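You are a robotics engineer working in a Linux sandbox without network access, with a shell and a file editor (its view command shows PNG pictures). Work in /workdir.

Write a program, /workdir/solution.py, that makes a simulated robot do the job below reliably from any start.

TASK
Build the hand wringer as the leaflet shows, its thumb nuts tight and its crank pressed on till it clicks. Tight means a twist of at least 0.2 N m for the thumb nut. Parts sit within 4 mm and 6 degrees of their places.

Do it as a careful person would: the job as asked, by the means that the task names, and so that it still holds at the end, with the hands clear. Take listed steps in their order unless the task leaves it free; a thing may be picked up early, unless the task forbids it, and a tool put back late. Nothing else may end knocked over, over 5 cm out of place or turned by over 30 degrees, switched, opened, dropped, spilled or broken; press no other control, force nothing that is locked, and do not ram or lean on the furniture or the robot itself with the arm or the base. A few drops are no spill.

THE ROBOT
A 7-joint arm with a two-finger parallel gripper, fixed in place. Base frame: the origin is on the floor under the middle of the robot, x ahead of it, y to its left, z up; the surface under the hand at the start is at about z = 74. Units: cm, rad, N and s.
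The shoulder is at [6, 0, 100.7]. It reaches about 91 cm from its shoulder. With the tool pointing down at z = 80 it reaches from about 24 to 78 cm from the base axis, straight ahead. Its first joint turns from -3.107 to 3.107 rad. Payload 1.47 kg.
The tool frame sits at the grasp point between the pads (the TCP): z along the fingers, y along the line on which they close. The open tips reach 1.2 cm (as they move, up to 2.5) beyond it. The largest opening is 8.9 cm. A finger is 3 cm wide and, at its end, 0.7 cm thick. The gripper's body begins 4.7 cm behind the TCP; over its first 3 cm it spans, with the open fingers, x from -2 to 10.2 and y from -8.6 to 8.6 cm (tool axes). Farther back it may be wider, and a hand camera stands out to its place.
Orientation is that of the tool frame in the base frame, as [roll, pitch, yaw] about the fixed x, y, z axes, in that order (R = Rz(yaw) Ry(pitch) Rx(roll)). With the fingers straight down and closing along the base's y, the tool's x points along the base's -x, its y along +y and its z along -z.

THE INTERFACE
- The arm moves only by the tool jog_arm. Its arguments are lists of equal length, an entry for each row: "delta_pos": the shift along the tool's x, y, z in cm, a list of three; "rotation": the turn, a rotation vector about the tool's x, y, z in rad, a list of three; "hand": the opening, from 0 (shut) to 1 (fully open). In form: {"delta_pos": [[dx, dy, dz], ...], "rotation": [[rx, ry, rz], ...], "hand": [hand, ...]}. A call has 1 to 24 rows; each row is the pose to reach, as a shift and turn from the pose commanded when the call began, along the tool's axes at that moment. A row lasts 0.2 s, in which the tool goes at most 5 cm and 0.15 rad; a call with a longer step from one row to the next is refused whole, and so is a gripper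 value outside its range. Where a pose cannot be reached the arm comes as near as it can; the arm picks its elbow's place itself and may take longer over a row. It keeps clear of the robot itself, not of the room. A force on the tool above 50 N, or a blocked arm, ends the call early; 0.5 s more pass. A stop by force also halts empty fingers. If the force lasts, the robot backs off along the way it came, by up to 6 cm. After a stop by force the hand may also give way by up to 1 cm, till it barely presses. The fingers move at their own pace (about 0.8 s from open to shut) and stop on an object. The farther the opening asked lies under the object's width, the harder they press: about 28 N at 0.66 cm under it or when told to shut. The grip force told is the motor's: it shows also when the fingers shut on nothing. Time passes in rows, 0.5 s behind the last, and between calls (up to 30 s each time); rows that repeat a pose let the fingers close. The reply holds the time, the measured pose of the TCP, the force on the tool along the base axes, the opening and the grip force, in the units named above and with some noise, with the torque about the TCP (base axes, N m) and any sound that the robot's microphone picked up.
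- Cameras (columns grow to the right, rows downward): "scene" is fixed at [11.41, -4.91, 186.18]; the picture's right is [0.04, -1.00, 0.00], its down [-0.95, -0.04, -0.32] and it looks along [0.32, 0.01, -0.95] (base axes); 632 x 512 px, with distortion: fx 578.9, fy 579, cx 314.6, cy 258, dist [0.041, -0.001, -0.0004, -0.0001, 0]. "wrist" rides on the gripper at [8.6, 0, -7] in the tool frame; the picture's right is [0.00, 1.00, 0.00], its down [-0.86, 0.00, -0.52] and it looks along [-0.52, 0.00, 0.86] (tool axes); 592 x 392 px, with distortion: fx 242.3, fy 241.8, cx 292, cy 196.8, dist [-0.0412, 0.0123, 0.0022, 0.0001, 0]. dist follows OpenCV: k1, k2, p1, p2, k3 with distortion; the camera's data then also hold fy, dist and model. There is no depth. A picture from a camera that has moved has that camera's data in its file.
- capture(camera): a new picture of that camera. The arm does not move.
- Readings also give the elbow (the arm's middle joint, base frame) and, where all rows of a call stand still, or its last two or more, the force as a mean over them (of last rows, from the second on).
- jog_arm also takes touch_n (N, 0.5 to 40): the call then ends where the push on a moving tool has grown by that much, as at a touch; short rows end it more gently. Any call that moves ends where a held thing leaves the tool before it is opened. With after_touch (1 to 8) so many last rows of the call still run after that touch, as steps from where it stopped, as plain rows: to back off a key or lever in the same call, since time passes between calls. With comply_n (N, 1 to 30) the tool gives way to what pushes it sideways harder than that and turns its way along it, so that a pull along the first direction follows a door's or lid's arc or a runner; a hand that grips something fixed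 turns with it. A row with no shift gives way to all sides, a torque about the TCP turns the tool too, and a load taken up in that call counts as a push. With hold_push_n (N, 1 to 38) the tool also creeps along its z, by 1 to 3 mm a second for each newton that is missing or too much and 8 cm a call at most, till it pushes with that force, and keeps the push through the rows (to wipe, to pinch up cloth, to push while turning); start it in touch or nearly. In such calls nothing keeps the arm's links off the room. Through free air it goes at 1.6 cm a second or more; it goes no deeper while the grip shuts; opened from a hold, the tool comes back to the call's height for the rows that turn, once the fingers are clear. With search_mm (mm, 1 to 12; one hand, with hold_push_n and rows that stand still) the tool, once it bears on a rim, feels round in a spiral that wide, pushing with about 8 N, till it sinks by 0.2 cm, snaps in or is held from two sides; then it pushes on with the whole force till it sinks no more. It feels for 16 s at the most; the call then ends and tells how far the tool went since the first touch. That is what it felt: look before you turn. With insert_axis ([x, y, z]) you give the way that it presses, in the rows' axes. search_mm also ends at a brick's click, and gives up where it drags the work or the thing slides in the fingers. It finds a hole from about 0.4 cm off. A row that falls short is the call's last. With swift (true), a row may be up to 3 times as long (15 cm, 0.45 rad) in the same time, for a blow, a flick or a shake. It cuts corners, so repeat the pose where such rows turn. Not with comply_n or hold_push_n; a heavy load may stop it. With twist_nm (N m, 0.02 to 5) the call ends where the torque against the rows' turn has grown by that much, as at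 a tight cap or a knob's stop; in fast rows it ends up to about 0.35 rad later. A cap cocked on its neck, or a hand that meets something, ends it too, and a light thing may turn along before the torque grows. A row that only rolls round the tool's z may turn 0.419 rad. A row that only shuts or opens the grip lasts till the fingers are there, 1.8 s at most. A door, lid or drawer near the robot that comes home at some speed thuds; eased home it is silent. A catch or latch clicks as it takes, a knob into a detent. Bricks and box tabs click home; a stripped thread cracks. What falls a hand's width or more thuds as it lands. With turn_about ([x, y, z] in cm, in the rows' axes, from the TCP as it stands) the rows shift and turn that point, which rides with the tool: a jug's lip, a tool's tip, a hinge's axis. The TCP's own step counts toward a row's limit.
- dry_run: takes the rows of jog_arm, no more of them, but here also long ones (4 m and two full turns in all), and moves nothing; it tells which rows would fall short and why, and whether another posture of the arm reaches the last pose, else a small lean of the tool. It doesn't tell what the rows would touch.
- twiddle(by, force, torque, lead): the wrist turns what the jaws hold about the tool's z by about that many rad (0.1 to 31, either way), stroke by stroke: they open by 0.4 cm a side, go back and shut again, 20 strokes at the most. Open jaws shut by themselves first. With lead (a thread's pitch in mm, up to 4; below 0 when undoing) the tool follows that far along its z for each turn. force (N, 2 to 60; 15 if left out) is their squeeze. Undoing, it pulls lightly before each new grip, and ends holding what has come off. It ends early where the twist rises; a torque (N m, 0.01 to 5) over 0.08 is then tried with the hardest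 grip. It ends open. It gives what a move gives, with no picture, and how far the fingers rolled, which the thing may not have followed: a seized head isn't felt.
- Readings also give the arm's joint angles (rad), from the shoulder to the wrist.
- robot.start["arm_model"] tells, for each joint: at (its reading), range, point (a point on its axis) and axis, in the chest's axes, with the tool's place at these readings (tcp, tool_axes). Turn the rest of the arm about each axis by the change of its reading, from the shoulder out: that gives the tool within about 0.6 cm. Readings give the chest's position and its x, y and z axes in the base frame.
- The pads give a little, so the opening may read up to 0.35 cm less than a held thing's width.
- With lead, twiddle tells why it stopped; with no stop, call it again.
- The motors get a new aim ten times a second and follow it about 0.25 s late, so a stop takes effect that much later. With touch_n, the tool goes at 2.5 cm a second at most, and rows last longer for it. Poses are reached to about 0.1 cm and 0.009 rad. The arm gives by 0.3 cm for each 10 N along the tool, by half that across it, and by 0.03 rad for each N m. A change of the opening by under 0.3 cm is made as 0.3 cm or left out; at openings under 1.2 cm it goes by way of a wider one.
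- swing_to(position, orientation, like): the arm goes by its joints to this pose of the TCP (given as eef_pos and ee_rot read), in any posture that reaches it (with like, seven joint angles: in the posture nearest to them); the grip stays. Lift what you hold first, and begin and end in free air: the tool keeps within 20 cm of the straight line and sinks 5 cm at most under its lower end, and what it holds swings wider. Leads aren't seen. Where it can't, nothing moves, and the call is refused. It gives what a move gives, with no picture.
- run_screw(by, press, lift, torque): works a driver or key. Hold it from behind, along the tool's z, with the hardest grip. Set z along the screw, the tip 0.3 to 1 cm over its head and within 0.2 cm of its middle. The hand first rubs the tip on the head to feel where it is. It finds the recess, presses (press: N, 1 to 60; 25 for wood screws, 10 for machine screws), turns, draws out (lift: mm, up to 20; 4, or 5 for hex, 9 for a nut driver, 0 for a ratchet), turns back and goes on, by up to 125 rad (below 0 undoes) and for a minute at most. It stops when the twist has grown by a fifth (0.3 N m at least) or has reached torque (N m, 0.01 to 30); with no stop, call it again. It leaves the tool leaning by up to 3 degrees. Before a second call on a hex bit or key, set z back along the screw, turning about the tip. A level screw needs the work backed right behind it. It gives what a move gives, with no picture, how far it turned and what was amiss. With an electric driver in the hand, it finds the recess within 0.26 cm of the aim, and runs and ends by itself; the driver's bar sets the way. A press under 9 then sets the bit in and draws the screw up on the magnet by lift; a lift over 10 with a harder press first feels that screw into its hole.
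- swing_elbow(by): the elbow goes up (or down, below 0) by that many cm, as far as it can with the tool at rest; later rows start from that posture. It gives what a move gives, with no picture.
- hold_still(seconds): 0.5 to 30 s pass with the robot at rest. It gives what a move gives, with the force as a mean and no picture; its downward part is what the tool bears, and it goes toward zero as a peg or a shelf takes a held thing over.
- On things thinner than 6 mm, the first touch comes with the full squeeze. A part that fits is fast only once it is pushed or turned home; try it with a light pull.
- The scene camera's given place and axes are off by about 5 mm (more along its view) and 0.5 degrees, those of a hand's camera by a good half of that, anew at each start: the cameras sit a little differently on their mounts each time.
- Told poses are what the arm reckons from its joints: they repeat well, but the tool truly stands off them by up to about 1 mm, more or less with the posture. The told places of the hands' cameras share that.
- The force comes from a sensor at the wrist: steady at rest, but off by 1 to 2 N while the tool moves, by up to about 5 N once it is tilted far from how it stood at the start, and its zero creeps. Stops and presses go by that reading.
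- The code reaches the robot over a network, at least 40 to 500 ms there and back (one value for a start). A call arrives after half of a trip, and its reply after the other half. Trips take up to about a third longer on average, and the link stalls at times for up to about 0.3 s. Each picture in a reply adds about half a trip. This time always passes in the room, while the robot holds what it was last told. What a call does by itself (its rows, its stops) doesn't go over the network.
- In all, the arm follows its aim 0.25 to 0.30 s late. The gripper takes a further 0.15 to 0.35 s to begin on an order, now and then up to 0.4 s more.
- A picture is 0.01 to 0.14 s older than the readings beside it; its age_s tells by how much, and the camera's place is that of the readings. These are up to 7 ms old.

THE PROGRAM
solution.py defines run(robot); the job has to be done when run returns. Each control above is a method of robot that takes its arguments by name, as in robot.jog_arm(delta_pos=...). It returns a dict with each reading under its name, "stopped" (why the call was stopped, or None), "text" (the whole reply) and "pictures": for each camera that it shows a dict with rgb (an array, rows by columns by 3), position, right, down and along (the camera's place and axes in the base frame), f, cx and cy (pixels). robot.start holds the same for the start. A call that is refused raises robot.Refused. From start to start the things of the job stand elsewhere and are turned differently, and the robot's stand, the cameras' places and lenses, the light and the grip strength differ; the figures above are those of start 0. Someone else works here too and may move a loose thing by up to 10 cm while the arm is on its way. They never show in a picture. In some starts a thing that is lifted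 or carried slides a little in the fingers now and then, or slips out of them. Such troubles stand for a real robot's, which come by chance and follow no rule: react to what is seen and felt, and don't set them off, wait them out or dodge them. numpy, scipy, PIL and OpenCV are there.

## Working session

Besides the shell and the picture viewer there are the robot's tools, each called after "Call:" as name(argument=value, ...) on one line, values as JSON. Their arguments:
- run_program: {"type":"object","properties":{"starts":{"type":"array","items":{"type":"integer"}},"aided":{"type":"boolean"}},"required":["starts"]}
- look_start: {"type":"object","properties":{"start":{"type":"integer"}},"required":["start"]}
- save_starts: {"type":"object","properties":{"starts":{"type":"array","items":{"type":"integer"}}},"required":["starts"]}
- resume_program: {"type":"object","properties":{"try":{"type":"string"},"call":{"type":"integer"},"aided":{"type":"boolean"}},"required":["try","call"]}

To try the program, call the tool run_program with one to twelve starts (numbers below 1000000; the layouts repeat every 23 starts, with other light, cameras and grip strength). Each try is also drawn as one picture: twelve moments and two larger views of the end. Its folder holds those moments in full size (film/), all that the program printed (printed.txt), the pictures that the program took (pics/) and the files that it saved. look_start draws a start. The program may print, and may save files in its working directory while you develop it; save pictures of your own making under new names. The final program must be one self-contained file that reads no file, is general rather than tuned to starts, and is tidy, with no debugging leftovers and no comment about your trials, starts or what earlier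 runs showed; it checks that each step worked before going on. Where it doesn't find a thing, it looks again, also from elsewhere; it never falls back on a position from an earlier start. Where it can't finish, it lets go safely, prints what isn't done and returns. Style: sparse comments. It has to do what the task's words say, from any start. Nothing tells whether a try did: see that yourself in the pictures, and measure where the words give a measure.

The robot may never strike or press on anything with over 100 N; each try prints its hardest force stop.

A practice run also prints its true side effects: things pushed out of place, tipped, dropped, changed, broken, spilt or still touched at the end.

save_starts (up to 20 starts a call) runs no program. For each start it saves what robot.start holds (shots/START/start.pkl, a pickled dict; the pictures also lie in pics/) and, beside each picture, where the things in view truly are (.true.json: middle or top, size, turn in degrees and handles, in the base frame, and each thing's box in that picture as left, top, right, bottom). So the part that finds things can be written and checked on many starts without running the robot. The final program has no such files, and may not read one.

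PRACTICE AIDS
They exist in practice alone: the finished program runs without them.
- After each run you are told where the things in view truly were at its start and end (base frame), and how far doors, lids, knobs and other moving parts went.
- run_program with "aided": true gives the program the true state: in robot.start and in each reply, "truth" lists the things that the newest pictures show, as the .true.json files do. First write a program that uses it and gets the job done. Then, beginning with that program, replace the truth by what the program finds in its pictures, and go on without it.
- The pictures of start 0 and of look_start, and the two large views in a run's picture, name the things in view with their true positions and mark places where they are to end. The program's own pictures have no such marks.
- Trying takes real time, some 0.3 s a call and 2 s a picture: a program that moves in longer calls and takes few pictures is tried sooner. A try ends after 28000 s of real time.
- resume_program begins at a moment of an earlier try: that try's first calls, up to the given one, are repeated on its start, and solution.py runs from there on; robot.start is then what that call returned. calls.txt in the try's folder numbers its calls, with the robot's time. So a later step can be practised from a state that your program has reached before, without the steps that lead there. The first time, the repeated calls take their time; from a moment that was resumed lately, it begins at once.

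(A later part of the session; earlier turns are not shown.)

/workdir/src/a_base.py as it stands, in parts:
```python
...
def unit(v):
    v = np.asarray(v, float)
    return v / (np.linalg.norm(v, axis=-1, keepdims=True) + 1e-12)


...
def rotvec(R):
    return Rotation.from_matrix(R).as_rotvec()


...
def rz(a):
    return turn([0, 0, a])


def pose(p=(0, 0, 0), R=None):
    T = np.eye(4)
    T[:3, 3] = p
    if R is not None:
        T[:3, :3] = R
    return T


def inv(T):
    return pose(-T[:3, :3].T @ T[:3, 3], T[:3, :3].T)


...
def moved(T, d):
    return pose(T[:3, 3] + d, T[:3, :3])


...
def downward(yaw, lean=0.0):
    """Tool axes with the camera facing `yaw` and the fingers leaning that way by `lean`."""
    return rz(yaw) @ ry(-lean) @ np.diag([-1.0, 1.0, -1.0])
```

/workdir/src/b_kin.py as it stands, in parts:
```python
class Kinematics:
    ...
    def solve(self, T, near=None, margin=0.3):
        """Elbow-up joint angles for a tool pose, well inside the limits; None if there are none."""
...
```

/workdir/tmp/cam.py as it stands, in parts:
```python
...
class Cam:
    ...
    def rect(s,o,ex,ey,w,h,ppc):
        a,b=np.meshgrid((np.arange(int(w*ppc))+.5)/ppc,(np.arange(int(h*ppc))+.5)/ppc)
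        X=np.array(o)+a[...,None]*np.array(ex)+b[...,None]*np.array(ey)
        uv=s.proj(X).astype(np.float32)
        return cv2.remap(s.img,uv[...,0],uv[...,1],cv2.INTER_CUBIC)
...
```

View /workdir/tmp/a.png

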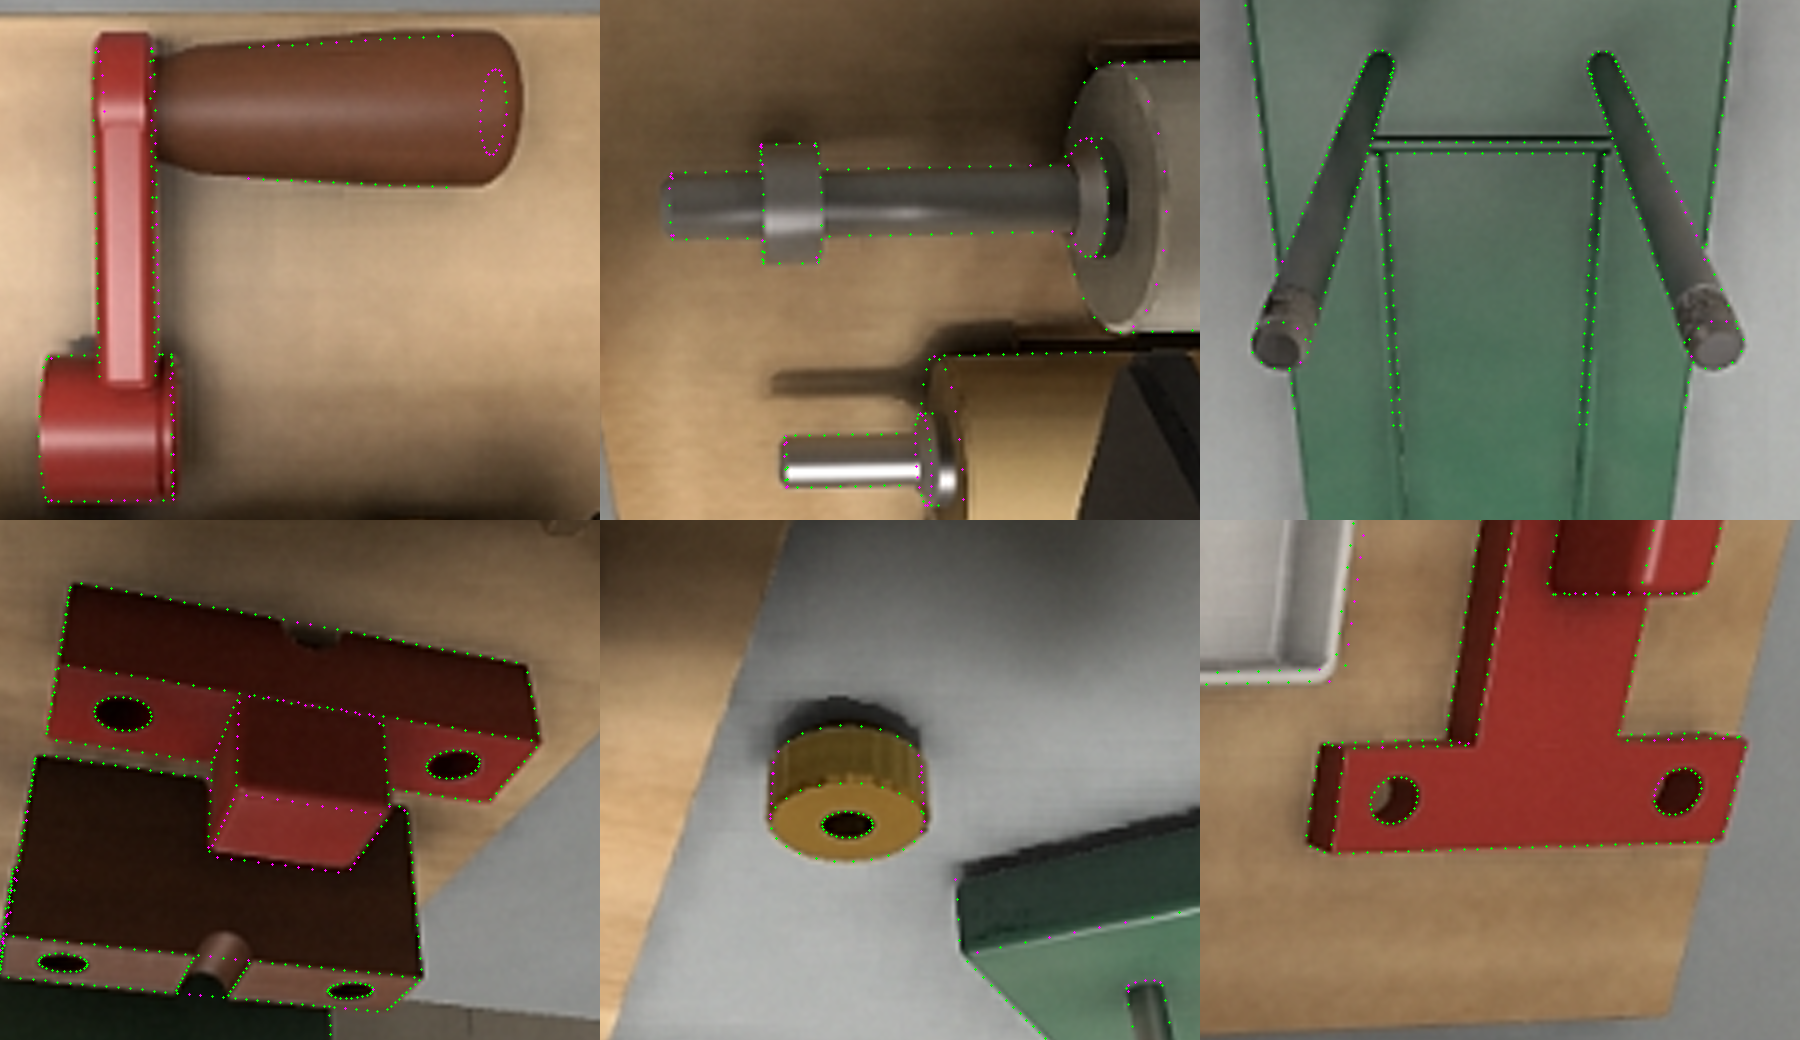

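```bash
cd /workdir && cat > exp/common.py <<'E'

import time, pickle
np.set_printoptions(precision=2, suppress=True, linewidth=150)
def T_of(r): return pose(r['eef_pos'], Rotation.from_euler('xyz', r['ee_rot']).as_matrix())
def tip(w): return math.sqrt(5.47**2-(w/2-.9)**2)-2.96
KNOWN=('time','eef_pos','ee_rot','ft_force','moment','grip_width','gripper_force','joint angles','elbow','chest position','chest axes','stopped','text','pictures','truth',"joints allow a turn about the tool's z of")
class A:
    def __init__(s, robot):
        s.r = robot; s.last = robot.start; s.K = Kinematics(robot.start); s.cmd = T_of(s.last); s.hand = 1.0 if s.last['gripper_force']<5 else 0.
        if s.hand: s.hand=min(1,s.last['grip_width']/8.88)
    def err(s, tag, T=None):
        M = T_of(s.last); T = s.cmd if T is None else T
        print(tag, s.last['time'], M[:3,3], 'err', M[:3,3]-T[:3,3], s.last['stopped'] or '', 'F', s.last['ft_force'], s.last['moment'], 'w', s.last['grip_width'], s.last['gripper_force'], {k:v for k,v in s.last.items() if k not in KNOWN} or '')
    def go(s, T, w=None, hold=0, v=3, say=None, **kw):
        if w is not None: s.hand = min(1, w/8.88)
        D = inv(s.cmd) @ T; d = D[:3,3]; r = rotvec(D[:3,:3])
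        n = int(max(np.linalg.norm(d) / v, np.linalg.norm(r) / 0.12)) + 1
        f = [(i+1)/n for i in range(n)] + [1]*hold
        s.last = s.r.jog_arm(delta_pos=[list(d*x) for x in f], rotation=[list(r*x) for x in f], hand=[s.hand]*len(f), **kw)
        s.cmd = T
        if s.last['stopped'] or 'hold_push_n' in kw or 'comply_n' in kw: s.cmd = T_of(s.last)
        if say or s.last['stopped']: s.err(say or 'go', T)
    def swing(s, T):
        q = s.K.solve(T, np.array(s.last['joint angles']))
        s.last = s.r.swing_to(position=list(T[:3,3]), orientation=list(Rotation.from_matrix(T[:3,:3]).as_euler('xyz')), like=list(q))
        s.cmd = T
        if s.last['stopped']: s.err('swing')
    def over(s, T, z=101):
        if s.cmd[2,3] < z: s.go(moved(s.cmd, [0,0,z-s.cmd[2,3]]))
        s.swing(moved(T,[0,0,z-T[2,3]]))
    def cap(s): s.r.capture(camera='wrist')
    def pick(s, G, w, say='pick'):
        s.over(G); s.go(moved(G,[0,0,6]), w=min(8.88,w+1.6)); s.go(G, v=1, touch_n=6); s.go(s.cmd, w=0, hold=3, say=say); s.cap()
        s.go(moved(G,[0,0,3]), v=1.5, hold=3, say=' lifted')
    def put(s, G, w, start, say='put', z=101):
        s.over(G, z); s.go(moved(G,[0,0,start]), hold=3, say=' above'); s.cap(); s.go(moved(G,[0,0,-.3]), v=.7, touch_n=5, say=say)
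        s.go(s.cmd, w=w+1.0, hold=3, say=' open'); s.cap()
def P(x,y,z,yaw): return pose((x,y,z),rz(math.radians(yaw)))
B=P(47.538,-1.311,74,134.6)
def G(T, p, yaw, lean=0): return T @ pose(p, downward(math.radians(yaw), lean))
E
cat > exp/e1.py <<'E'
def run(robot):
    a = A(robot)
    g=lambda T: G(T,(0,0,.7+tip(5.6)),180)
    a.pick(g(P(46.836,34.841,74.9,1.4)),5.6,'pan'); a.put(g(B@P(0,0,2,0)),5.6,2)
    for y,yaw,e in ((-28.77,-2.07,1),(-41.15,2.05,-1)):
        g=lambda T: G(T,(0,0,5-1.2+tip(2.2)),90)
        a.pick(g(P(35.035,y,74.9,yaw)),2.2,'ped'); a.put(g(B@P(11.5*e,0,2,0)),2.2,15.8)
    g=lambda T: G(T,(0,0,-1+tip(4)),180)
    a.pick(g(P(45.436,21.152,76.9,1.42)),4,'drive'); a.put(g(B@P(0,0,7,0)),4,2)
    for y,yaw,e in ((-28.77,-2.07,1),(-41.15,2.05,-1)):
        g=lambda T: G(T,(0,0,4.05-2.2+tip(2.2)),90)
        a.pick(g(P(40.54,y,74.9,yaw)),2.2,'wood'); a.put(g(B@P(11.5*e,0,7,0)),2.2,10.8)
    g=lambda T: G(T,(0,0,-1+tip(4)),180)
    a.pick(g(P(46.914,28.159,76.9,1.42)),4,'idle'); a.put(g(B@P(0,0,11.05,0)),4,2)
    for y,yaw,e in ((-28.77,-2.07,1),(-41.15,2.05,-1)):
        g=lambda T: G(T,(0,0,1.0+tip(2.2)),90)
        a.pick(g(P(46.03,y,74.9,yaw)),2.2,'press'); a.put(g(B@P(11.5*e,0,11.05,0)),2.2,6.8)
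    a.go(moved(a.cmd,[0,0,12]))
E
cat src/a_base.py src/b_kin.py exp/common.py exp/e1.py > solution.py
```

```text
(no output)
```

Call:
run_program(starts=[0], aided=true)

```text
start 0: the program ran to its end; ended at 254 s after 127 calls; force stops 0; side effects: none; picture: runs/008_start0/film.png
truly, at the start (base frame, cm): wringer bed middle [47.5, -1.4, 82.5], turned 135.0 degrees; drip pan middle [46.8, 34.7, 75.7], turned 1.0 degrees; pedestal block middle [35.0, -28.8, 77.4], turned -2.0 degrees; wooden block middle [40.5, -28.8, 76.9], turned -2.0 degrees; pressure block middle [46.0, -28.8, 76.7], turned -2.0 degrees; pedestal block middle [35.0, -41.2, 77.4], turned 2.0 degrees; wooden block middle [40.5, -41.2, 76.9], turned 2.0 degrees; pressure block middle [46.0, -41.2, 76.7], turned 2.0 degrees; drive roller middle [47.3, 21.1, 76.9], turned -89.0 degrees; idle roller middle [47.0, 28.1, 76.9], turned -89.0 degrees; wringer bridge middle [46.6, 42.7, 76.2], turned 1.0 degrees; pressure spring middle [30.7, -19.9, 75.2], turned 59.0 degrees; pressure spring middle [52.8, -38.4, 76.1], turned -160.0 degrees; pressure spring middle [51.2, -34.6, 76.1], turned 170.0 degrees; pressure spring middle [52.1, -51.3, 75.2], turned -67.0 degrees; thumb nut middle [49.6, -19.6, 74.8], turned -103.0 degrees
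truly, at the end (base frame, cm): wringer bed middle [47.5, -1.4, 82.5], turned 135.0 degrees; pedestal block middle [39.4, 6.9, 78.6], turned 135.0 degrees; wooden block middle [39.5, 6.9, 83.1], turned 135.0 degrees; pressure block middle [39.4, 6.9, 87.0], turned 134.0 degrees; pedestal block middle [55.7, -9.6, 78.6], turned 135.0 degrees; wooden block middle [55.7, -9.5, 83.1], turned 135.0 degrees; pressure block middle [55.6, -9.6, 87.0], turned 135.0 degrees; drive roller middle [46.3, 0.0, 81.1], turned 45.0 degrees; idle roller middle [47.7, -1.4, 85.2], turned 44.0 degrees; wringer bridge middle [46.6, 42.4, 76.2], turned 1.0 degrees; pressure spring middle [52.8, -38.4, 76.1], turned -160.0 degrees; pressure spring middle [51.2, -34.6, 76.1], turned 170.0 degrees; pressure spring middle [52.1, -51.3, 75.2], turned -67.0 degrees; thumb nut middle [49.6, -19.6, 74.8], turned -103.0 degrees; thumb nut middle [56.8, -31.8, 75.7], turned -90.0 degrees; thumb nut middle [56.8, -37.6, 75.7], turned -90.0 degrees
0.05 -0.06  0.49] stopped in row 4: the force on the tool changed by as much as was asked; the commanded pose now lies on the row's line, as far along as the tool got F [-1.4, -0.5, -0.1] [0.13, 0.06, 0.06] w 4.2 28.1 {'stopped in row 4': "the force on the tool changed by as much as was asked; the commanded pose now lies on the row's line, as far along as the tool got"}
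 open 197.0 [47.59 -1.29 86.62] err [ 0.    0.08 -0.02]  F [-0.2, -0.3, 0.0] [0.06, -0.02, 0.0] w 5.0 0.0 {'mean force': [-0.41, -0.4, 0.0]}
press 210.4 [ 46.   -28.78  78.49] err [-0.03 -0.01  0.08]  F [-0.1, -0.2, 0.5] [0.01, -0.02, 0.01] w 2.2 28.2 {'mean force': [-0.2, -0.39, 0.34]}
 lifted 212.5 [ 45.99 -28.83  81.46] err [-0.04 -0.06  0.05]  F [0.0, -0.3, -0.9] [0.04, 0.0, 0.0] w 2.2 28.0 {'mean force': [-0.08, -0.33, -0.84]}
 above 218.9 [39.4   6.86 95.41] err [-0.06 -0.02  0.05]  F [-0.3, -0.5, -0.8] [0.07, -0.04, 0.0] w 2.2 28.0 {'mean force': [-0.08, -0.33, -1.05]}
put 222.6 [39.49  6.87 89.43] err [ 0.03 -0.01  1.17] stopped in row 11: the force on the tool changed by as much as was asked; the commanded pose now lies on the row's line, as far along as the tool got F [-0.2, -0.3, 0.0] [0.07, 0.01, 0.0] w 2.2 27.7 {'stopped in row 11': "the force on the tool changed by as much as was asked; the commanded pose now lies on the row's line, as far along as the tool got"}
 open 224.5 [39.47  6.89 89.43] err [-0.02  0.02  0.  ]  F [-1.1, 0.6, 0.6] [0.11, 0.03, 0.0] w 3.16 0.0 {'mean force': [-1.12, 0.56, 0.46]}
press 237.8 [ 46.07 -41.2   78.45] err [ 0.04 -0.05  0.04]  F [0.0, -0.2, 0.5] [0.03, -0.04, 0.01] w 2.2 28.4 {'mean force': [0.0, -0.25, 0.42]}
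 lifted 239.9 [ 46.03 -41.18  81.43] err [ 0.   -0.03  0.02]  F [-0.1, -0.3, -0.7] [0.04, -0.01, 0.01] w 2.2 28.5 {'mean force': [-0.15, -0.22, -0.67]}
 above 246.4 [55.6  -9.51 95.41] err [-0.01 -0.01  0.05]  F [-0.2, -0.2, -0.5] [0.03, -0.03, 0.0] w 2.2 28.0 {'mean force': [0.03, -0.35, -0.72]}
put 250.1 [55.66 -9.52 89.59] err [ 0.05 -0.02  1.33] stopped in row 11: the force on the tool changed by as much as was asked; the commanded pose now lies on the row's line, as far along as the tool got F [-0.3, -0.9, 0.5] [0.08, 0.0, 0.03] w 2.2 27.9 {'stopped in row 11': "the force on the tool changed by as much as was asked; the commanded pose now lies on the row's line, as far along as the tool got"}
 open 251.9 [55.69 -9.54 89.67] err [ 0.03 -0.02  0.08]  F [0.4, -1.2, 2.0] [0.04, -0.05, 0.01] w 3.16 0.0 {'mean force': [0.35, -1.2, 1.39]}
```

```bash
cd /workdir; sed -E 's/stopped in row ([0-9]+): the force on the tool changed[^F]*F/TOUCH\1 F/; s/\{.stopped in row.*//; s/\{.mean force.: (.*)\}/mean \1/' runs/008_start0/printed.txt | cut -c1-190 | head -36
```

```text
go 9.5 [46.88 35.02 78.67] err [0.04 0.18 0.9 ] TOUCH7 F [-0.1, 1.5, 1.8] [-0.04, -0.03, 0.0] w 7.2 0.1 
pan 12.2 [46.87 35.05 78.9 ] err [-0.01  0.03  0.23]  F [-0.2, 2.9, 4.9] [0.07, 0.01, 0.0] w 0.0 22.9 mean [0.08, 2.09, 4.07]
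 lifted 14.1 [46.82 34.67 80.75] err [-0.02 -0.17 -0.02]  F [-0.2, 0.0, -0.2] [0.0, -0.03, -0.01] w 0.0 22.3 mean [-0.27, -0.03, -0.02]
 above 24.7 [47.51 -1.31 80.88] err [-0.03  0.    0.01]  F [0.0, -0.1, -0.1] [0.02, 0.0, 0.0] w 0.0 22.7 mean [0.06, 0.06, -0.13]
put 26.5 [47.57 -1.31 78.58] err [0.03 0.   0.01]  F [0.0, 0.0, 0.0] [0.0, 0.0, 0.0] w 0.0 22.8 
 open 28.8 [47.59 -1.3  78.56] err [ 0.05  0.01 -0.01]  F [0.1, 0.1, -0.1] [-0.02, 0.02, 0.0] w 6.64 0.0 mean [0.08, -0.03, -0.14]
ped 42.6 [ 35.05 -28.73  81.19] err [ 0.02  0.04 -0.02]  F [-0.1, -0.2, 0.1] [-0.04, -0.01, -0.02] w 2.2 28.1 mean [-0.07, -0.02, 0.07]
 lifted 44.8 [ 35.01 -28.76  84.24] err [-0.02  0.01  0.03]  F [-0.2, 0.1, -2.2] [-0.01, -0.03, -0.01] w 2.2 28.6 mean [-0.2, 0.01, -2.02]
 above 50.5 [39.46  6.9  98.1 ] err [-0.    0.02 -0.01]  F [-0.1, -0.1, -2.1] [0.01, -0.01, 0.0] w 2.2 27.9 mean [0.05, -0.13, -2.36]
put 52.7 [39.52  6.86 96.  ] err [ 0.06 -0.02 13.99] TOUCH5 F [-0.1, -0.1, -2.1] [0.01, -0.01, 0.0] w 2.2 27.7 
 open 54.7 [39.5   6.86 95.98] err [-0.02  0.   -0.02]  F [-0.2, -0.2, -0.1] [0.02, -0.02, 0.0] w 3.16 0.1 mean [-0.15, -0.16, -0.69], 'heard': 'thud'
ped 66.7 [ 35.03 -41.11  81.26] err [-0.    0.04  0.05]  F [-0.2, -0.5, 0.0] [-0.07, -0.06, 0.0] w 2.2 27.8 mean [-0.25, -0.13, 0.14]
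 lifted 68.8 [ 35.01 -41.11  84.18] err [-0.02  0.04 -0.03]  F [-0.3, -0.1, -2.2] [0.02, -0.04, 0.0] w 2.2 27.8 mean [-0.11, -0.11, -2.11]
 above 74.7 [55.64 -9.5  98.15] err [ 0.03 -0.    0.04]  F [-0.4, -0.1, -1.8] [0.03, -0.06, 0.0] w 2.2 27.8 mean [-0.18, -0.18, -2.18]
put 80.7 [55.64 -9.54 86.44] err [ 0.03 -0.04  4.43] TOUCH19 F [-1.0, -0.4, -0.9] [0.06, -0.09, 0.0] w 2.2 28.0 
 open 83.0 [55.64 -9.51 86.45] err [0.   0.03 0.01]  F [-0.2, 0.4, 0.4] [0.0, -0.06, 0.01] w 3.16 0.0 mean [-0.43, -0.33, -0.05]
drive 94.3 [45.45 21.13 78.29] err [ 0.01 -0.02 -0.01]  F [-0.3, -0.3, 0.8] [0.02, 0.12, 0.04] w 3.96 28.0 mean [-0.39, -0.28, 0.33]
 lifted 96.4 [45.4  21.15 81.27] err [-0.04 -0.   -0.03]  F [-0.2, -0.3, -4.4] [0.05, -0.02, 0.0] w 3.96 27.7 mean [-0.41, -0.3, -4.24]
 above 105.0 [47.52 -1.3  84.38] err [-0.02  0.01 -0.02]  F [-0.2, -0.4, -4.1] [0.05, -0.05, 0.0] w 3.96 27.7 mean [-0.07, -0.21, -4.63]
put 107.1 [47.6  -1.34 82.49] err [ 0.06 -0.03  0.39] TOUCH4 F [-0.6, -0.1, -3.0] [-0.06, -0.13, -0.01] w 3.96 28.5 
 open 109.0 [47.49 -1.36 82.5 ] err [-0.11 -0.02  0.01]  F [-0.3, -0.3, 0.3] [0.03, -0.05, 0.0] w 5.0 0.0 mean [-0.23, -0.33, -0.24]
wood 122.8 [ 40.49 -28.8   79.27] err [-0.05 -0.03  0.01]  F [-0.3, -0.4, 0.2] [0.06, -0.03, 0.01] w 2.2 28.2 mean [-0.37, -0.41, 0.25]
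 lifted 124.9 [ 40.53 -28.74  82.26] err [-0.01  0.03  0.  ]  F [-0.2, -0.6, -0.4] [0.08, -0.03, 0.0] w 2.2 28.4 mean [-0.31, -0.37, -0.49]
 above 131.2 [39.4   6.88 96.16] err [-0.06  0.    0.  ]  F [-0.4, -0.3, -0.4] [0.04, -0.06, 0.0] w 2.2 28.2 mean [-0.17, -0.26, -0.71]
put 136.4 [39.47  6.91 86.41] err [0.01 0.03 1.35] TOUCH16 F [0.2, 0.0, -0.1] [0.01, 0.0, -0.01] w 2.2 28.4 
 open 138.3 [39.47  6.9  86.41] err [ 0.   -0.01  0.  ]  F [-0.1, -0.1, 0.2] [0.01, -0.01, -0.01] w 3.16 0.1 mean [-0.19, -0.13, 0.15]
wood 151.0 [ 40.59 -41.16  79.31] err [ 0.05 -0.01  0.05]  F [-0.2, -0.2, 0.3] [0.08, -0.06, 0.0] w 2.2 27.9 mean [-0.15, -0.28, 0.14]
 lifted 153.1 [ 40.56 -41.16  82.29] err [ 0.02 -0.01  0.03]  F [0.0, -0.4, -0.7] [0.05, -0.01, 0.0] w 2.2 27.4 mean [-0.07, -0.32, -0.59]
 above 159.5 [55.55 -9.52 96.23] err [-0.06 -0.02  0.07]  F [-0.2, -0.2, -0.6] [0.03, -0.03, 0.0] w 2.2 27.8 mean [0.09, -0.32, -0.8]
put 164.8 [55.63 -9.53 86.41] err [ 0.02 -0.03  1.35] TOUCH16 F [-1.3, -0.3, 0.0] [0.04, -0.12, 0.01] w 2.2 27.8 
 open 166.7 [55.65 -9.52 86.41] err [0.02 0.01 0.  ]  F [-0.3, -0.3, 0.1] [0.04, -0.05, 0.01] w 3.16 0.0 mean [-0.4, -0.33, 0.15]
idle 182.4 [46.9  28.19 78.4 ] err [-0.01  0.03  0.1 ]  F [-0.2, 2.0, -0.1] [0.18, -0.04, -0.03] w 4.2 27.9 mean [-0.1, 1.82, 0.01]
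 lifted 184.5 [46.9  28.09 81.22] err [-0.01 -0.07 -0.08]  F [0.1, -0.4, -4.7] [0.05, 0.01, 0.0] w 4.2 28.6 mean [-0.06, -0.36, -4.48]
 above 193.1 [47.54 -1.36 88.35] err [ 0.   -0.05 -0.1 ]  F [-0.1, -0.4, -4.5] [0.07, -0.04, 0.0] w 4.2 28.3 mean [0.12, -0.37, -4.85]
put 195.1 [47.59 -1.37 86.64] err [ 0.05 -0.06  0.49] TOUCH4 F [-1.4, -0.5, -0.1] [0.13, 0.06, 0.06] w 4.2 28.1 
 open 197.0 [47.59 -1.29 86.62] err [ 0.    0.08 -0.02]  F [-0.2, -0.3, 0.0] [0.06, -0.02, 0.0] w 5.0 0.0 mean [-0.41, -0.4, 0.0]
```

View /workdir/runs/008_start0/film.png

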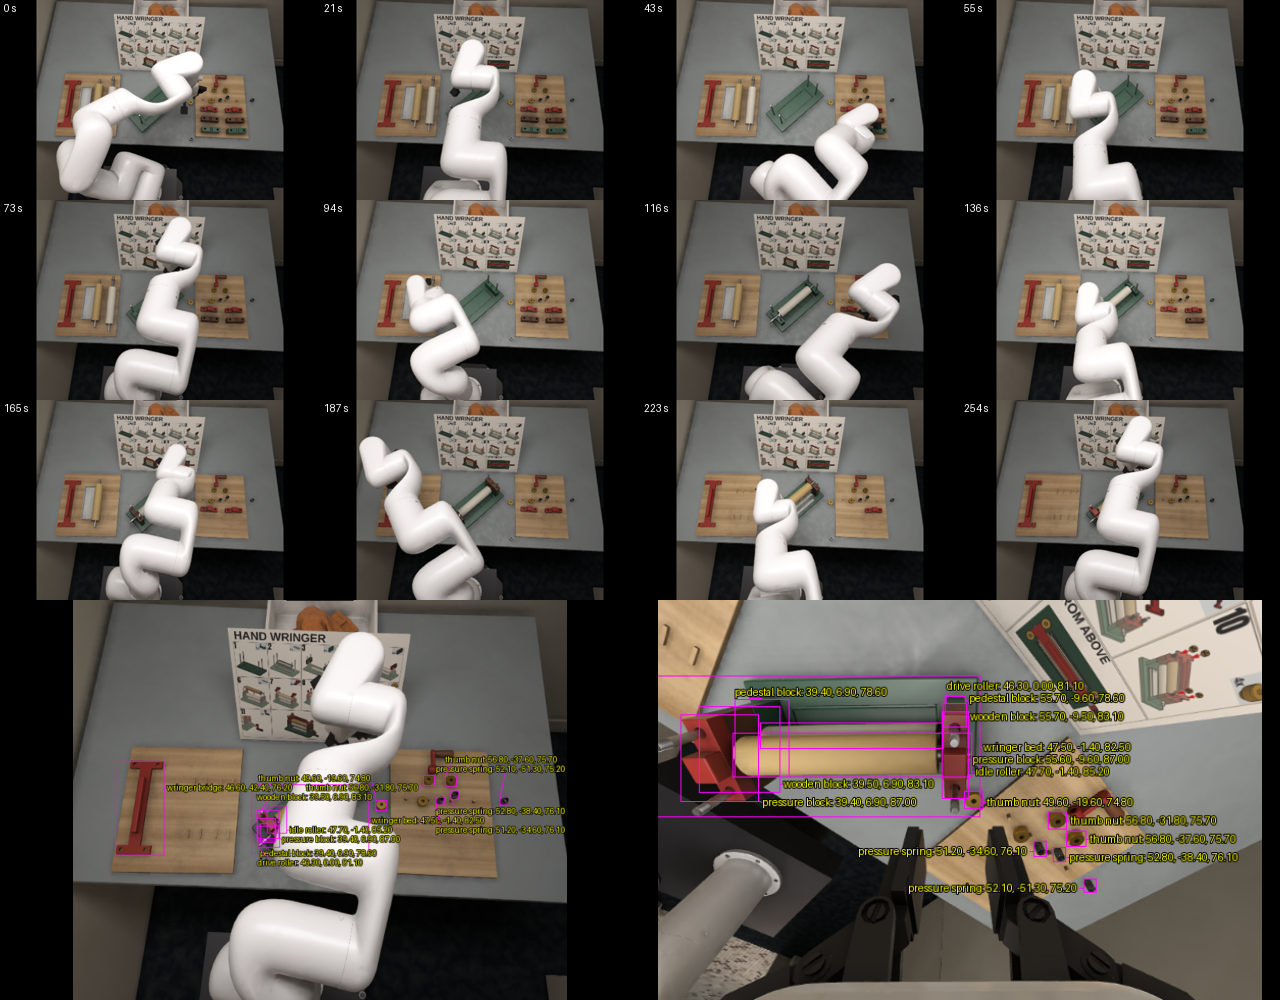

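```bash
cd /workdir && cat > exp/e2.py <<'E'
def run(robot):
    a = A(robot)
    c = robot.start['pictures']['scene']
    al = unit(c['along']); rt = unit(c['right']); dn = unit(c['down'])
    p = c['position'] + al*36 + dn*5
    out=[]
    for nm,R in (('x',np.array([-al, np.cross(dn,-al), dn]).T),('y',np.array([-rt, np.cross(dn,-rt), dn]).T)):
        T = pose(p,R)
        a.last = robot.swing_to(position=list(p), orientation=list(Rotation.from_matrix(R).as_euler('xyz'))); a.cmd=T
        for w in ((8.88,6.2,3.2,2.0,0) if nm=='x' else (3.2,)):
            a.go(T,w=w,hold=3,say=nm)
            out.append((nm,w,T_of(a.last),robot.capture(camera='scene')['pictures']['scene'],robot.capture(camera='wrist')['pictures']['wrist']))
    pickle.dump(out,open('g.pkl','wb'))
E
cat src/a_base.py src/b_kin.py exp/common.py exp/e2.py > solution.py
```

```text
(no output)
```

Call:
run_program(starts=[14], aided=true)

```text
start 14: the program ran to its end; ended at 24 s after 20 calls; force stops 0; side effects: none; picture: runs/009_start14/film.png
truly, at the start (base frame, cm): wringer bed middle [40.8, 45.1, 82.5], turned -130.0 degrees; drip pan middle [15.9, 70.8, 75.7], turned 45.0 degrees; pedestal block middle [52.2, 18.5, 77.4], turned 43.0 degrees; wooden block middle [56.1, 22.4, 76.9], turned 43.0 degrees; pressure block middle [60.0, 26.3, 76.7], turned 43.0 degrees; pedestal block middle [61.0, 9.8, 77.4], turned 47.0 degrees; wooden block middle [63.3, 15.8, 76.9], turned -112.0 degrees; pressure block middle [68.7, 17.5, 76.7], turned 47.0 degrees; drive roller middle [25.7, 61.4, 76.9], turned -45.0 degrees; idle roller middle [20.6, 66.2, 76.9], turned -45.0 degrees; wringer bridge middle [10.2, 76.4, 76.2], turned 45.0 degrees; pressure spring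 middle [56.4, 33.5, 75.2], turned -166.0 degrees; pressure spring middle [72.7, 23.6, 76.1], turned 134.0 degrees; pressure spring middle [70.6, 21.2, 76.1], turned -33.0 degrees; pressure spring middle [77.9, 13.8, 75.2], turned 163.0 degrees; thumb nut middle [60.3, 39.8, 74.8], turned -100.0 degrees
truly, at the end (base frame, cm): wringer bed middle [40.8, 45.1, 82.5], turned -130.0 degrees; drip pan middle [15.9, 70.8, 75.7], turned 45.0 degrees; pedestal block middle [52.2, 18.5, 77.4], turned 43.0 degrees; wooden block middle [56.1, 22.4, 76.9], turned 43.0 degrees; pressure block middle [60.0, 26.3, 76.7], turned 43.0 degrees; pedestal block middle [61.0, 9.8, 77.4], turned 47.0 degrees; wooden block middle [63.3, 15.8, 76.9], turned -112.0 degrees; pressure block middle [68.7, 17.5, 76.7], turned 47.0 degrees; drive roller middle [25.7, 61.4, 76.9], turned -45.0 degrees; idle roller middle [20.6, 66.2, 76.9], turned -45.0 degrees; wringer bridge middle [10.2, 76.4, 76.2], turned 45.0 degrees; pressure spring middle [56.4, 33.5, 75.2], turned -166.0 degrees; pressure spring middle [72.7, 23.6, 76.1], turned 134.0 degrees; pressure spring middle [70.6, 21.2, 76.1], turned -33.0 degrees; pressure spring middle [77.9, 13.8, 75.2], turned 163.0 degrees; thumb nut middle [60.3, 39.8, 74.8], turned -100.0 degrees
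x 6.3 [ 51.78 -15.11 117.33] err [ 0.01 -0.02  0.05]  F [0.6, 0.2, -0.4] [-0.06, 0.06, -0.06] w 8.88 0.0 {'mean force': [0.47, 0.2, -0.39]}
x 9.2 [ 51.81 -15.11 117.22] err [ 0.04 -0.02 -0.06]  F [0.4, 0.4, -0.4] [-0.09, 0.04, -0.04] w 6.21 0.1 {'mean force': [0.42, 0.29, -0.38]}
x 12.1 [ 51.8  -15.1  117.25] err [ 0.03 -0.01 -0.03]  F [0.2, 0.3, -0.6] [-0.1, 0.02, -0.02] w 3.2 0.0 {'mean force': [0.4, 0.3, -0.54]}
x 14.8 [ 51.8  -15.1  117.24] err [ 0.03 -0.01 -0.04]  F [0.3, 0.3, -0.7] [-0.11, 0.03, -0.03] w 2.0 0.1 {'mean force': [0.38, 0.27, -0.59]}
x 17.7 [ 51.8  -15.1  117.25] err [ 0.03 -0.01 -0.03]  F [0.5, 0.1, -0.6] [-0.08, 0.04, -0.05] w 0.0 22.8 {'mean force': [0.36, 0.24, -0.55]}
y 23.4 [ 51.75 -15.11 117.32] err [-0.02 -0.02  0.04]  F [0.4, 0.3, -0.4] [-0.08, 0.04, -0.04] w 3.2 0.0 {'mean force': [0.31, 0.34, -0.5]}
```

```bash
cd /workdir/tmp && python3 - <<'E'
from cam import *
out=pickle.load(open('../runs/009_start14/g.pkl','rb'))
ims=[]
for nm,w,T,sc,wr in out:
    if (nm,w) not in (('x',8.88),('x',6.2),('x',2.0),('y',3.2)): continue
    c=Cam(sc); ex=T[:3,1] if nm=='x' else T[:3,0]; ez=T[:3,2]
    x0=-9 if nm=='x' else -8
    W=18 if nm=='x' else 20
    im=c.rect(T[:3,3]+ex*x0-ez*18,ex,ez,W,22,25)
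    im=(255*(im/255.)**.55).astype(np.uint8)
    for x in range(x0,x0+W+1):
        for z in range(-18,5):
            cv2.circle(im,((x-x0)*25,(z+18)*25),2 if x%5==0 and z%5==0 else 1,(0,0,255) if x==0 or z==0 else (0,255,0),-1)
    ims.append(im)
top=np.hstack(ims)
ws=[cv2.resize((255*(wr['rgb'][:,:,::-1]/255.)**.55).astype(np.uint8),(top.shape[1]//4,306)) for nm,w,T,sc,wr in out[1:5]]
b=np.hstack(ws); cv2.imwrite('a.png',np.vstack([top[:,:b.shape[1]],b]))
E
```

```text
(no output)
```

View /workdir/tmp/a.png

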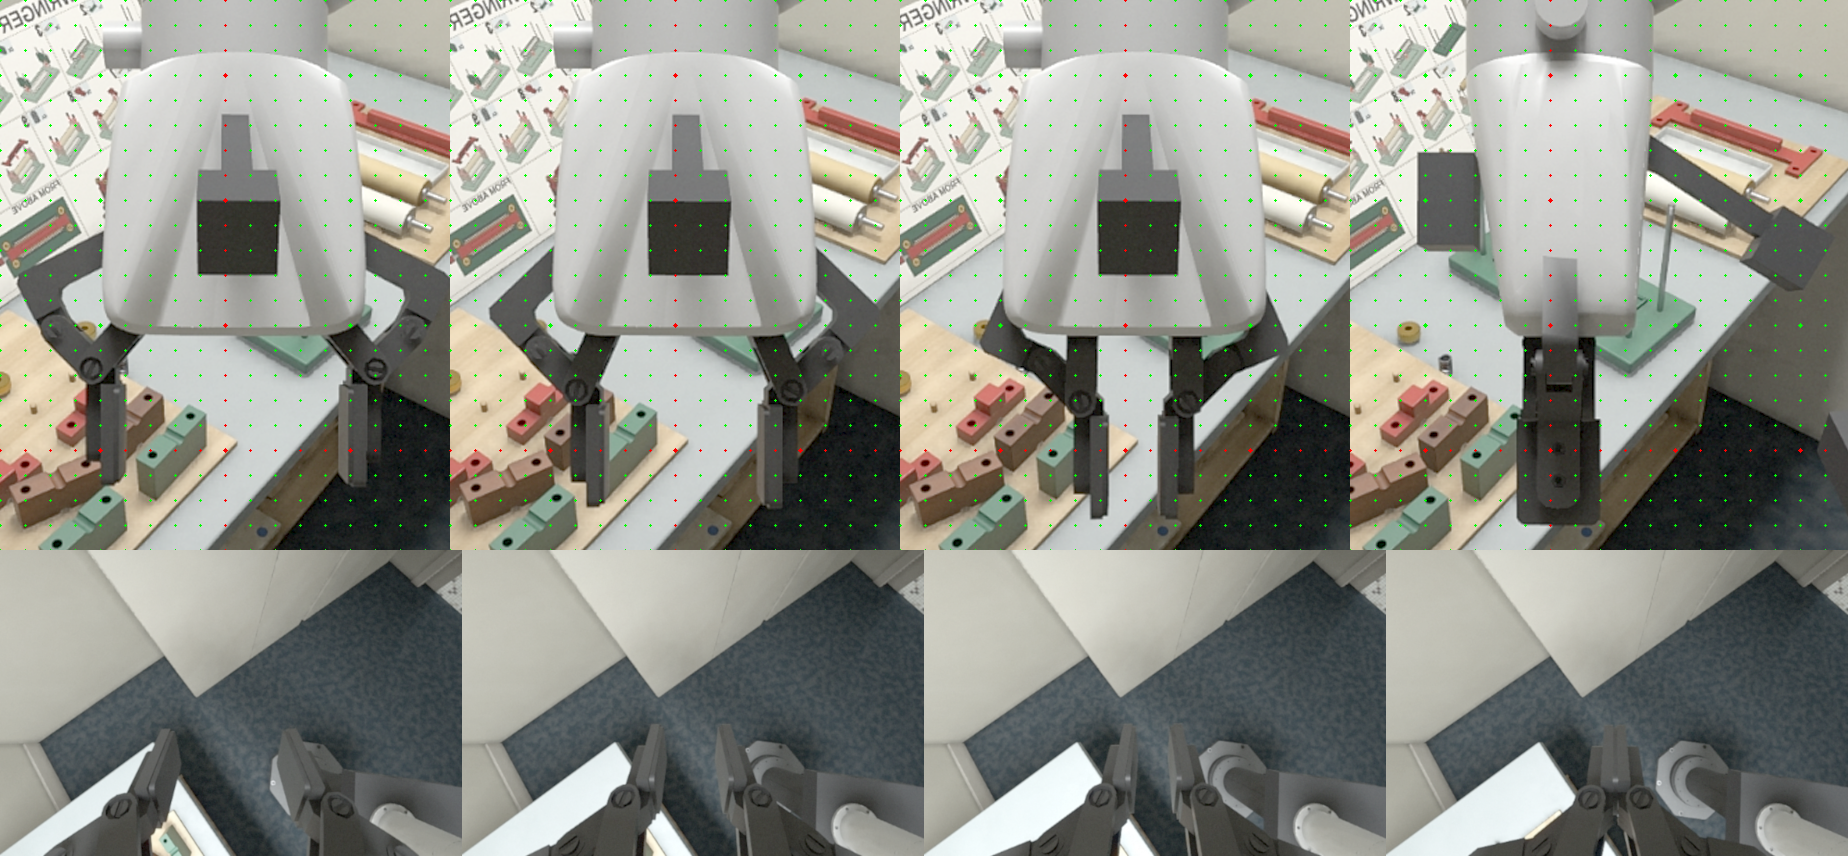

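```bash
cd /workdir && python3 - <<'E'
s=open('exp/common.py').read()
s=s.replace("w=min(8.88,w+1.6))","w=min(8.88,w+(.6 if w>5 else 1.0)))")
s=s.replace("s.last['stopped'] or '', 'F'","(s.last['stopped'] or '')[:150].replace('the force on the tool changed by as much as was asked','TOUCH').split(';')[0], 'F'")
s=s.replace("if k not in KNOWN}","if k not in KNOWN and 'stopped' not in k}")
s=s.replace("v=.7, touch_n=5","v=.7, touch_n=8")
s=s.replace("B=P(47.538,-1.311,74,134.6)","B=P(47.538,-1.311,74.1,134.6)")
open('exp/common.py','w').write(s)
s=open('exp/e1.py').read()
s=s.replace("5-1.2+tip","5-1.0+tip").replace("4.05-2.2+tip","4.05-1.0+tip").replace("(0,0,1.0+tip(2.2))","(0,0,2.35+tip(2.2))").replace("a.put(g(B@P(11.5*e,0,2,0)),2.2,15.8)","a.put(g(B@P(11.5*e,0,6.3,0)),2.2,11.5)")
s=s.replace("    a.go(moved(a.cmd,[0,0,12]))\n","""    rods=[(11.5,3),(11.5,-3),(-11.5,3),(-11.5,-3)]
    for c,yaw,r in zip(((30.72,-19.88,74),(52.815,-38.384,74.9),(51.22,-34.59,74.9),(52.137,-51.31,74)),(90,90,90,90),rods):
        g=lambda T,yaw: G(T,(0,0,1.2+tip(1.4)),yaw)
        a.pick(g(P(*c,0),yaw),1.4,'spring'); a.put(g(B@P(*r,12.85,0),90),1.4,4.8)
    g=lambda T: G(T,(0,0,1.0+tip(1.2)),180)
    a.pick(g(P(46.644,42.727,74.9,1.42)),1.2,'bridge'); a.put(g(B@P(0,0,15.25,0)),1.2,2.5)
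    g=lambda T,yaw: G(T,(0,0,.5+tip(2.6)),yaw)
    a.pick(g(P(49.64,-19.58,74,0),90),2.6,'nut')
    T=g(B@P(11.5,3,17.0,0),90)
    a.over(T); a.go(moved(T,[0,0,.7]),hold=3,say='above'); a.cap(); a.go(moved(T,[0,0,-1.2]),v=.2,touch_n=3,say='nut on'); a.cap()
    for i in range(5):
        a.last=robot.twiddle(by=31,torque=.3,lead=1.25); a.cmd=T_of(a.last); a.err('tw'); a.cap()
        if a.last['stopped']: break
    a.hand=a.last['grip_width']/8.88
    a.go(moved(a.cmd,[0,0,8]))
""")
open('exp/e1.py','w').write(s)
E
cat src/a_base.py src/b_kin.py exp/common.py exp/e1.py > solution.py
```

```text
(no output)
```

Call:
run_program(starts=[0], aided=true)

```text
start 0: the program crashed; ended at 329 s after 169 calls; force stops 0; side effects: none; picture: runs/010_start0/film.png
truly, at the start (base frame, cm): wringer bed middle [47.5, -1.4, 82.5], turned 135.0 degrees; drip pan middle [46.8, 34.7, 75.7], turned 1.0 degrees; pedestal block middle [35.0, -28.8, 77.4], turned -2.0 degrees; wooden block middle [40.5, -28.8, 76.9], turned -2.0 degrees; pressure block middle [46.0, -28.8, 76.7], turned -2.0 degrees; pedestal block middle [35.0, -41.2, 77.4], turned 2.0 degrees; wooden block middle [40.5, -41.2, 76.9], turned 2.0 degrees; pressure block middle [46.0, -41.2, 76.7], turned 2.0 degrees; drive roller middle [47.3, 21.1, 76.9], turned -89.0 degrees; idle roller middle [47.0, 28.1, 76.9], turned -89.0 degrees; wringer bridge middle [46.6, 42.7, 76.2], turned 1.0 degrees; pressure spring middle [30.7, -19.9, 75.2], turned 59.0 degrees; pressure spring middle [52.8, -38.4, 76.1], turned -160.0 degrees; pressure spring middle [51.2, -34.6, 76.1], turned 170.0 degrees; pressure spring middle [52.1, -51.3, 75.2], turned -67.0 degrees; thumb nut middle [49.6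, -19.6, 74.8], turned -103.0 degrees
truly, at the end (base frame, cm): wringer bed middle [47.5, -1.4, 82.5], turned 135.0 degrees; drip pan middle [47.5, -1.4, 76.9], turned 135.0 degrees; pedestal block middle [39.4, 6.9, 78.6], turned 135.0 degrees; wooden block middle [39.4, 6.9, 83.1], turned 134.0 degrees; pressure block middle [39.5, 6.8, 87.0], turned 134.0 degrees; pedestal block middle [55.7, -9.6, 78.6], turned 135.0 degrees; wooden block middle [55.7, -9.6, 83.1], turned 135.0 degrees; pressure block middle [55.7, -9.6, 87.0], turned 135.0 degrees; drive roller middle [46.3, 0.0, 81.1], turned 45.0 degrees; idle roller middle [47.6, -1.3, 85.2], turned 44.0 degrees; wringer bridge middle [46.7, 42.7, 76.2], turned 1.0 degrees; pressure spring middle [37.4, 4.7, 88.2], turned -167.0 degrees; pressure spring middle [41.7, 8.9, 88.2], turned -26.0 degrees; pressure spring middle [53.5, -11.7, 88.2], turned -55.0 degrees; pressure spring middle [52.1, -51.3, 75.2], turned -67.0 degrees; thumb nut middle [49.6, -19.6, 74.8], turned -103.0 degrees
rce': [-0.26, -0.14, 0.38]}
spring 286.6 [ 52.84 -38.38  78.66] err [0.03 0.   0.05]  F [-0.1, -0.4, 0.5] [0.03, -0.03, 0.01] w 1.56 28.3 {'mean force': [-0.13, -0.26, 0.5]}
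 lifted 288.7 [ 52.83 -38.33  81.59] err [ 0.02  0.05 -0.02]  F [-0.1, -0.3, 0.1] [0.04, -0.02, 0.0] w 1.56 27.5 {'mean force': [-0.09, -0.26, 0.1]}
 above 294.9 [41.53  8.98 95.48] err [-0.07 -0.    0.02]  F [-0.1, -0.3, -0.1] [0.03, -0.01, 0.0] w 1.56 28.2 {'mean force': [0.12, -0.15, -0.28]}
put 298.2 [41.65  8.99 90.74] err [0.05 0.01 0.38] stopped in row 8: TOUCH F [-0.4, -0.4, 0.9] [0.03, -0.02, 0.0] w 1.56 28.3 
 open 300.1 [41.66  8.99 90.74] err [0.01 0.   0.  ]  F [-0.2, -0.3, 0.2] [0.04, -0.03, 0.0] w 2.44 0.1 {'mean force': [-0.16, -0.3, 0.31]}
spring 312.6 [ 51.22 -34.58  78.63] err [0.   0.01 0.02]  F [0.0, -0.2, 0.5] [0.03, 0.0, 0.0] w 1.52 27.8 {'mean force': [-0.04, -0.16, 0.35]}
 lifted 314.7 [ 51.24 -34.62  81.68] err [ 0.02 -0.03  0.07]  F [-0.3, -0.2, -0.1] [0.02, -0.05, 0.0] w 1.52 28.1 {'mean force': [-0.12, -0.2, -0.03]}
 above 321.5 [ 53.46 -11.63  95.53] err [-0.02 -0.02  0.07]  F [-0.1, -0.1, 0.1] [0.02, -0.02, 0.0] w 1.52 27.9 {'mean force': [-0.12, -0.26, -0.16]}
put 324.4 [ 53.53 -11.64  90.73] err [ 0.05 -0.03  0.37]  F [-1.9, 0.1, 5.7] [0.06, 0.06, 0.0] w 1.52 28.4 
 open 326.7 [ 53.52 -11.64  90.73] err [ 0.04 -0.03  0.37]  F [-0.2, -0.1, 0.2] [0.01, -0.04, 0.0] w 2.4 0.0 {'mean force': [-0.15, -0.24, 0.31]}
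Traceback (most recent call last):
  File "solution.py", line 198, in run
    a.pick(g(P(*c,0),yaw),1.4,'spring'); a.put(g(B@P(*r,12.85,0),90),1.4,4.8)
    ~~~~~~^^^^^^^^^^^^^^^^^^^^^^^^^^^^^
  File "solution.py", line 170, in pick
    s.over(G); s.go(moved(G,[0,0,6]), w=min(8.88,w+(.6 if w>5 else 1.0))); s.go(G, v=1, touch_n=6); s.go(s.cmd, w=0, hold=3, say=say); s.cap()
    ~~~~~~^^^
  File "solution.py", line 167, in over
    s.swing(moved(T,[0,0,z-T[2,3]]))
    ~~~~~~~^^^^^^^^^^^^^^^^^^^^^^^^^
  File "solution.py", line 162, in swing
    s.last = s.r.swing_to(position=list(T[:3,3]), orientation=list(Rotation.from_matrix(T[:3,:3]).as_euler('xyz')), like=list(q))
                                                                                                                         ~~~~^^^
TypeError: 'NoneType' object is not iterable
```

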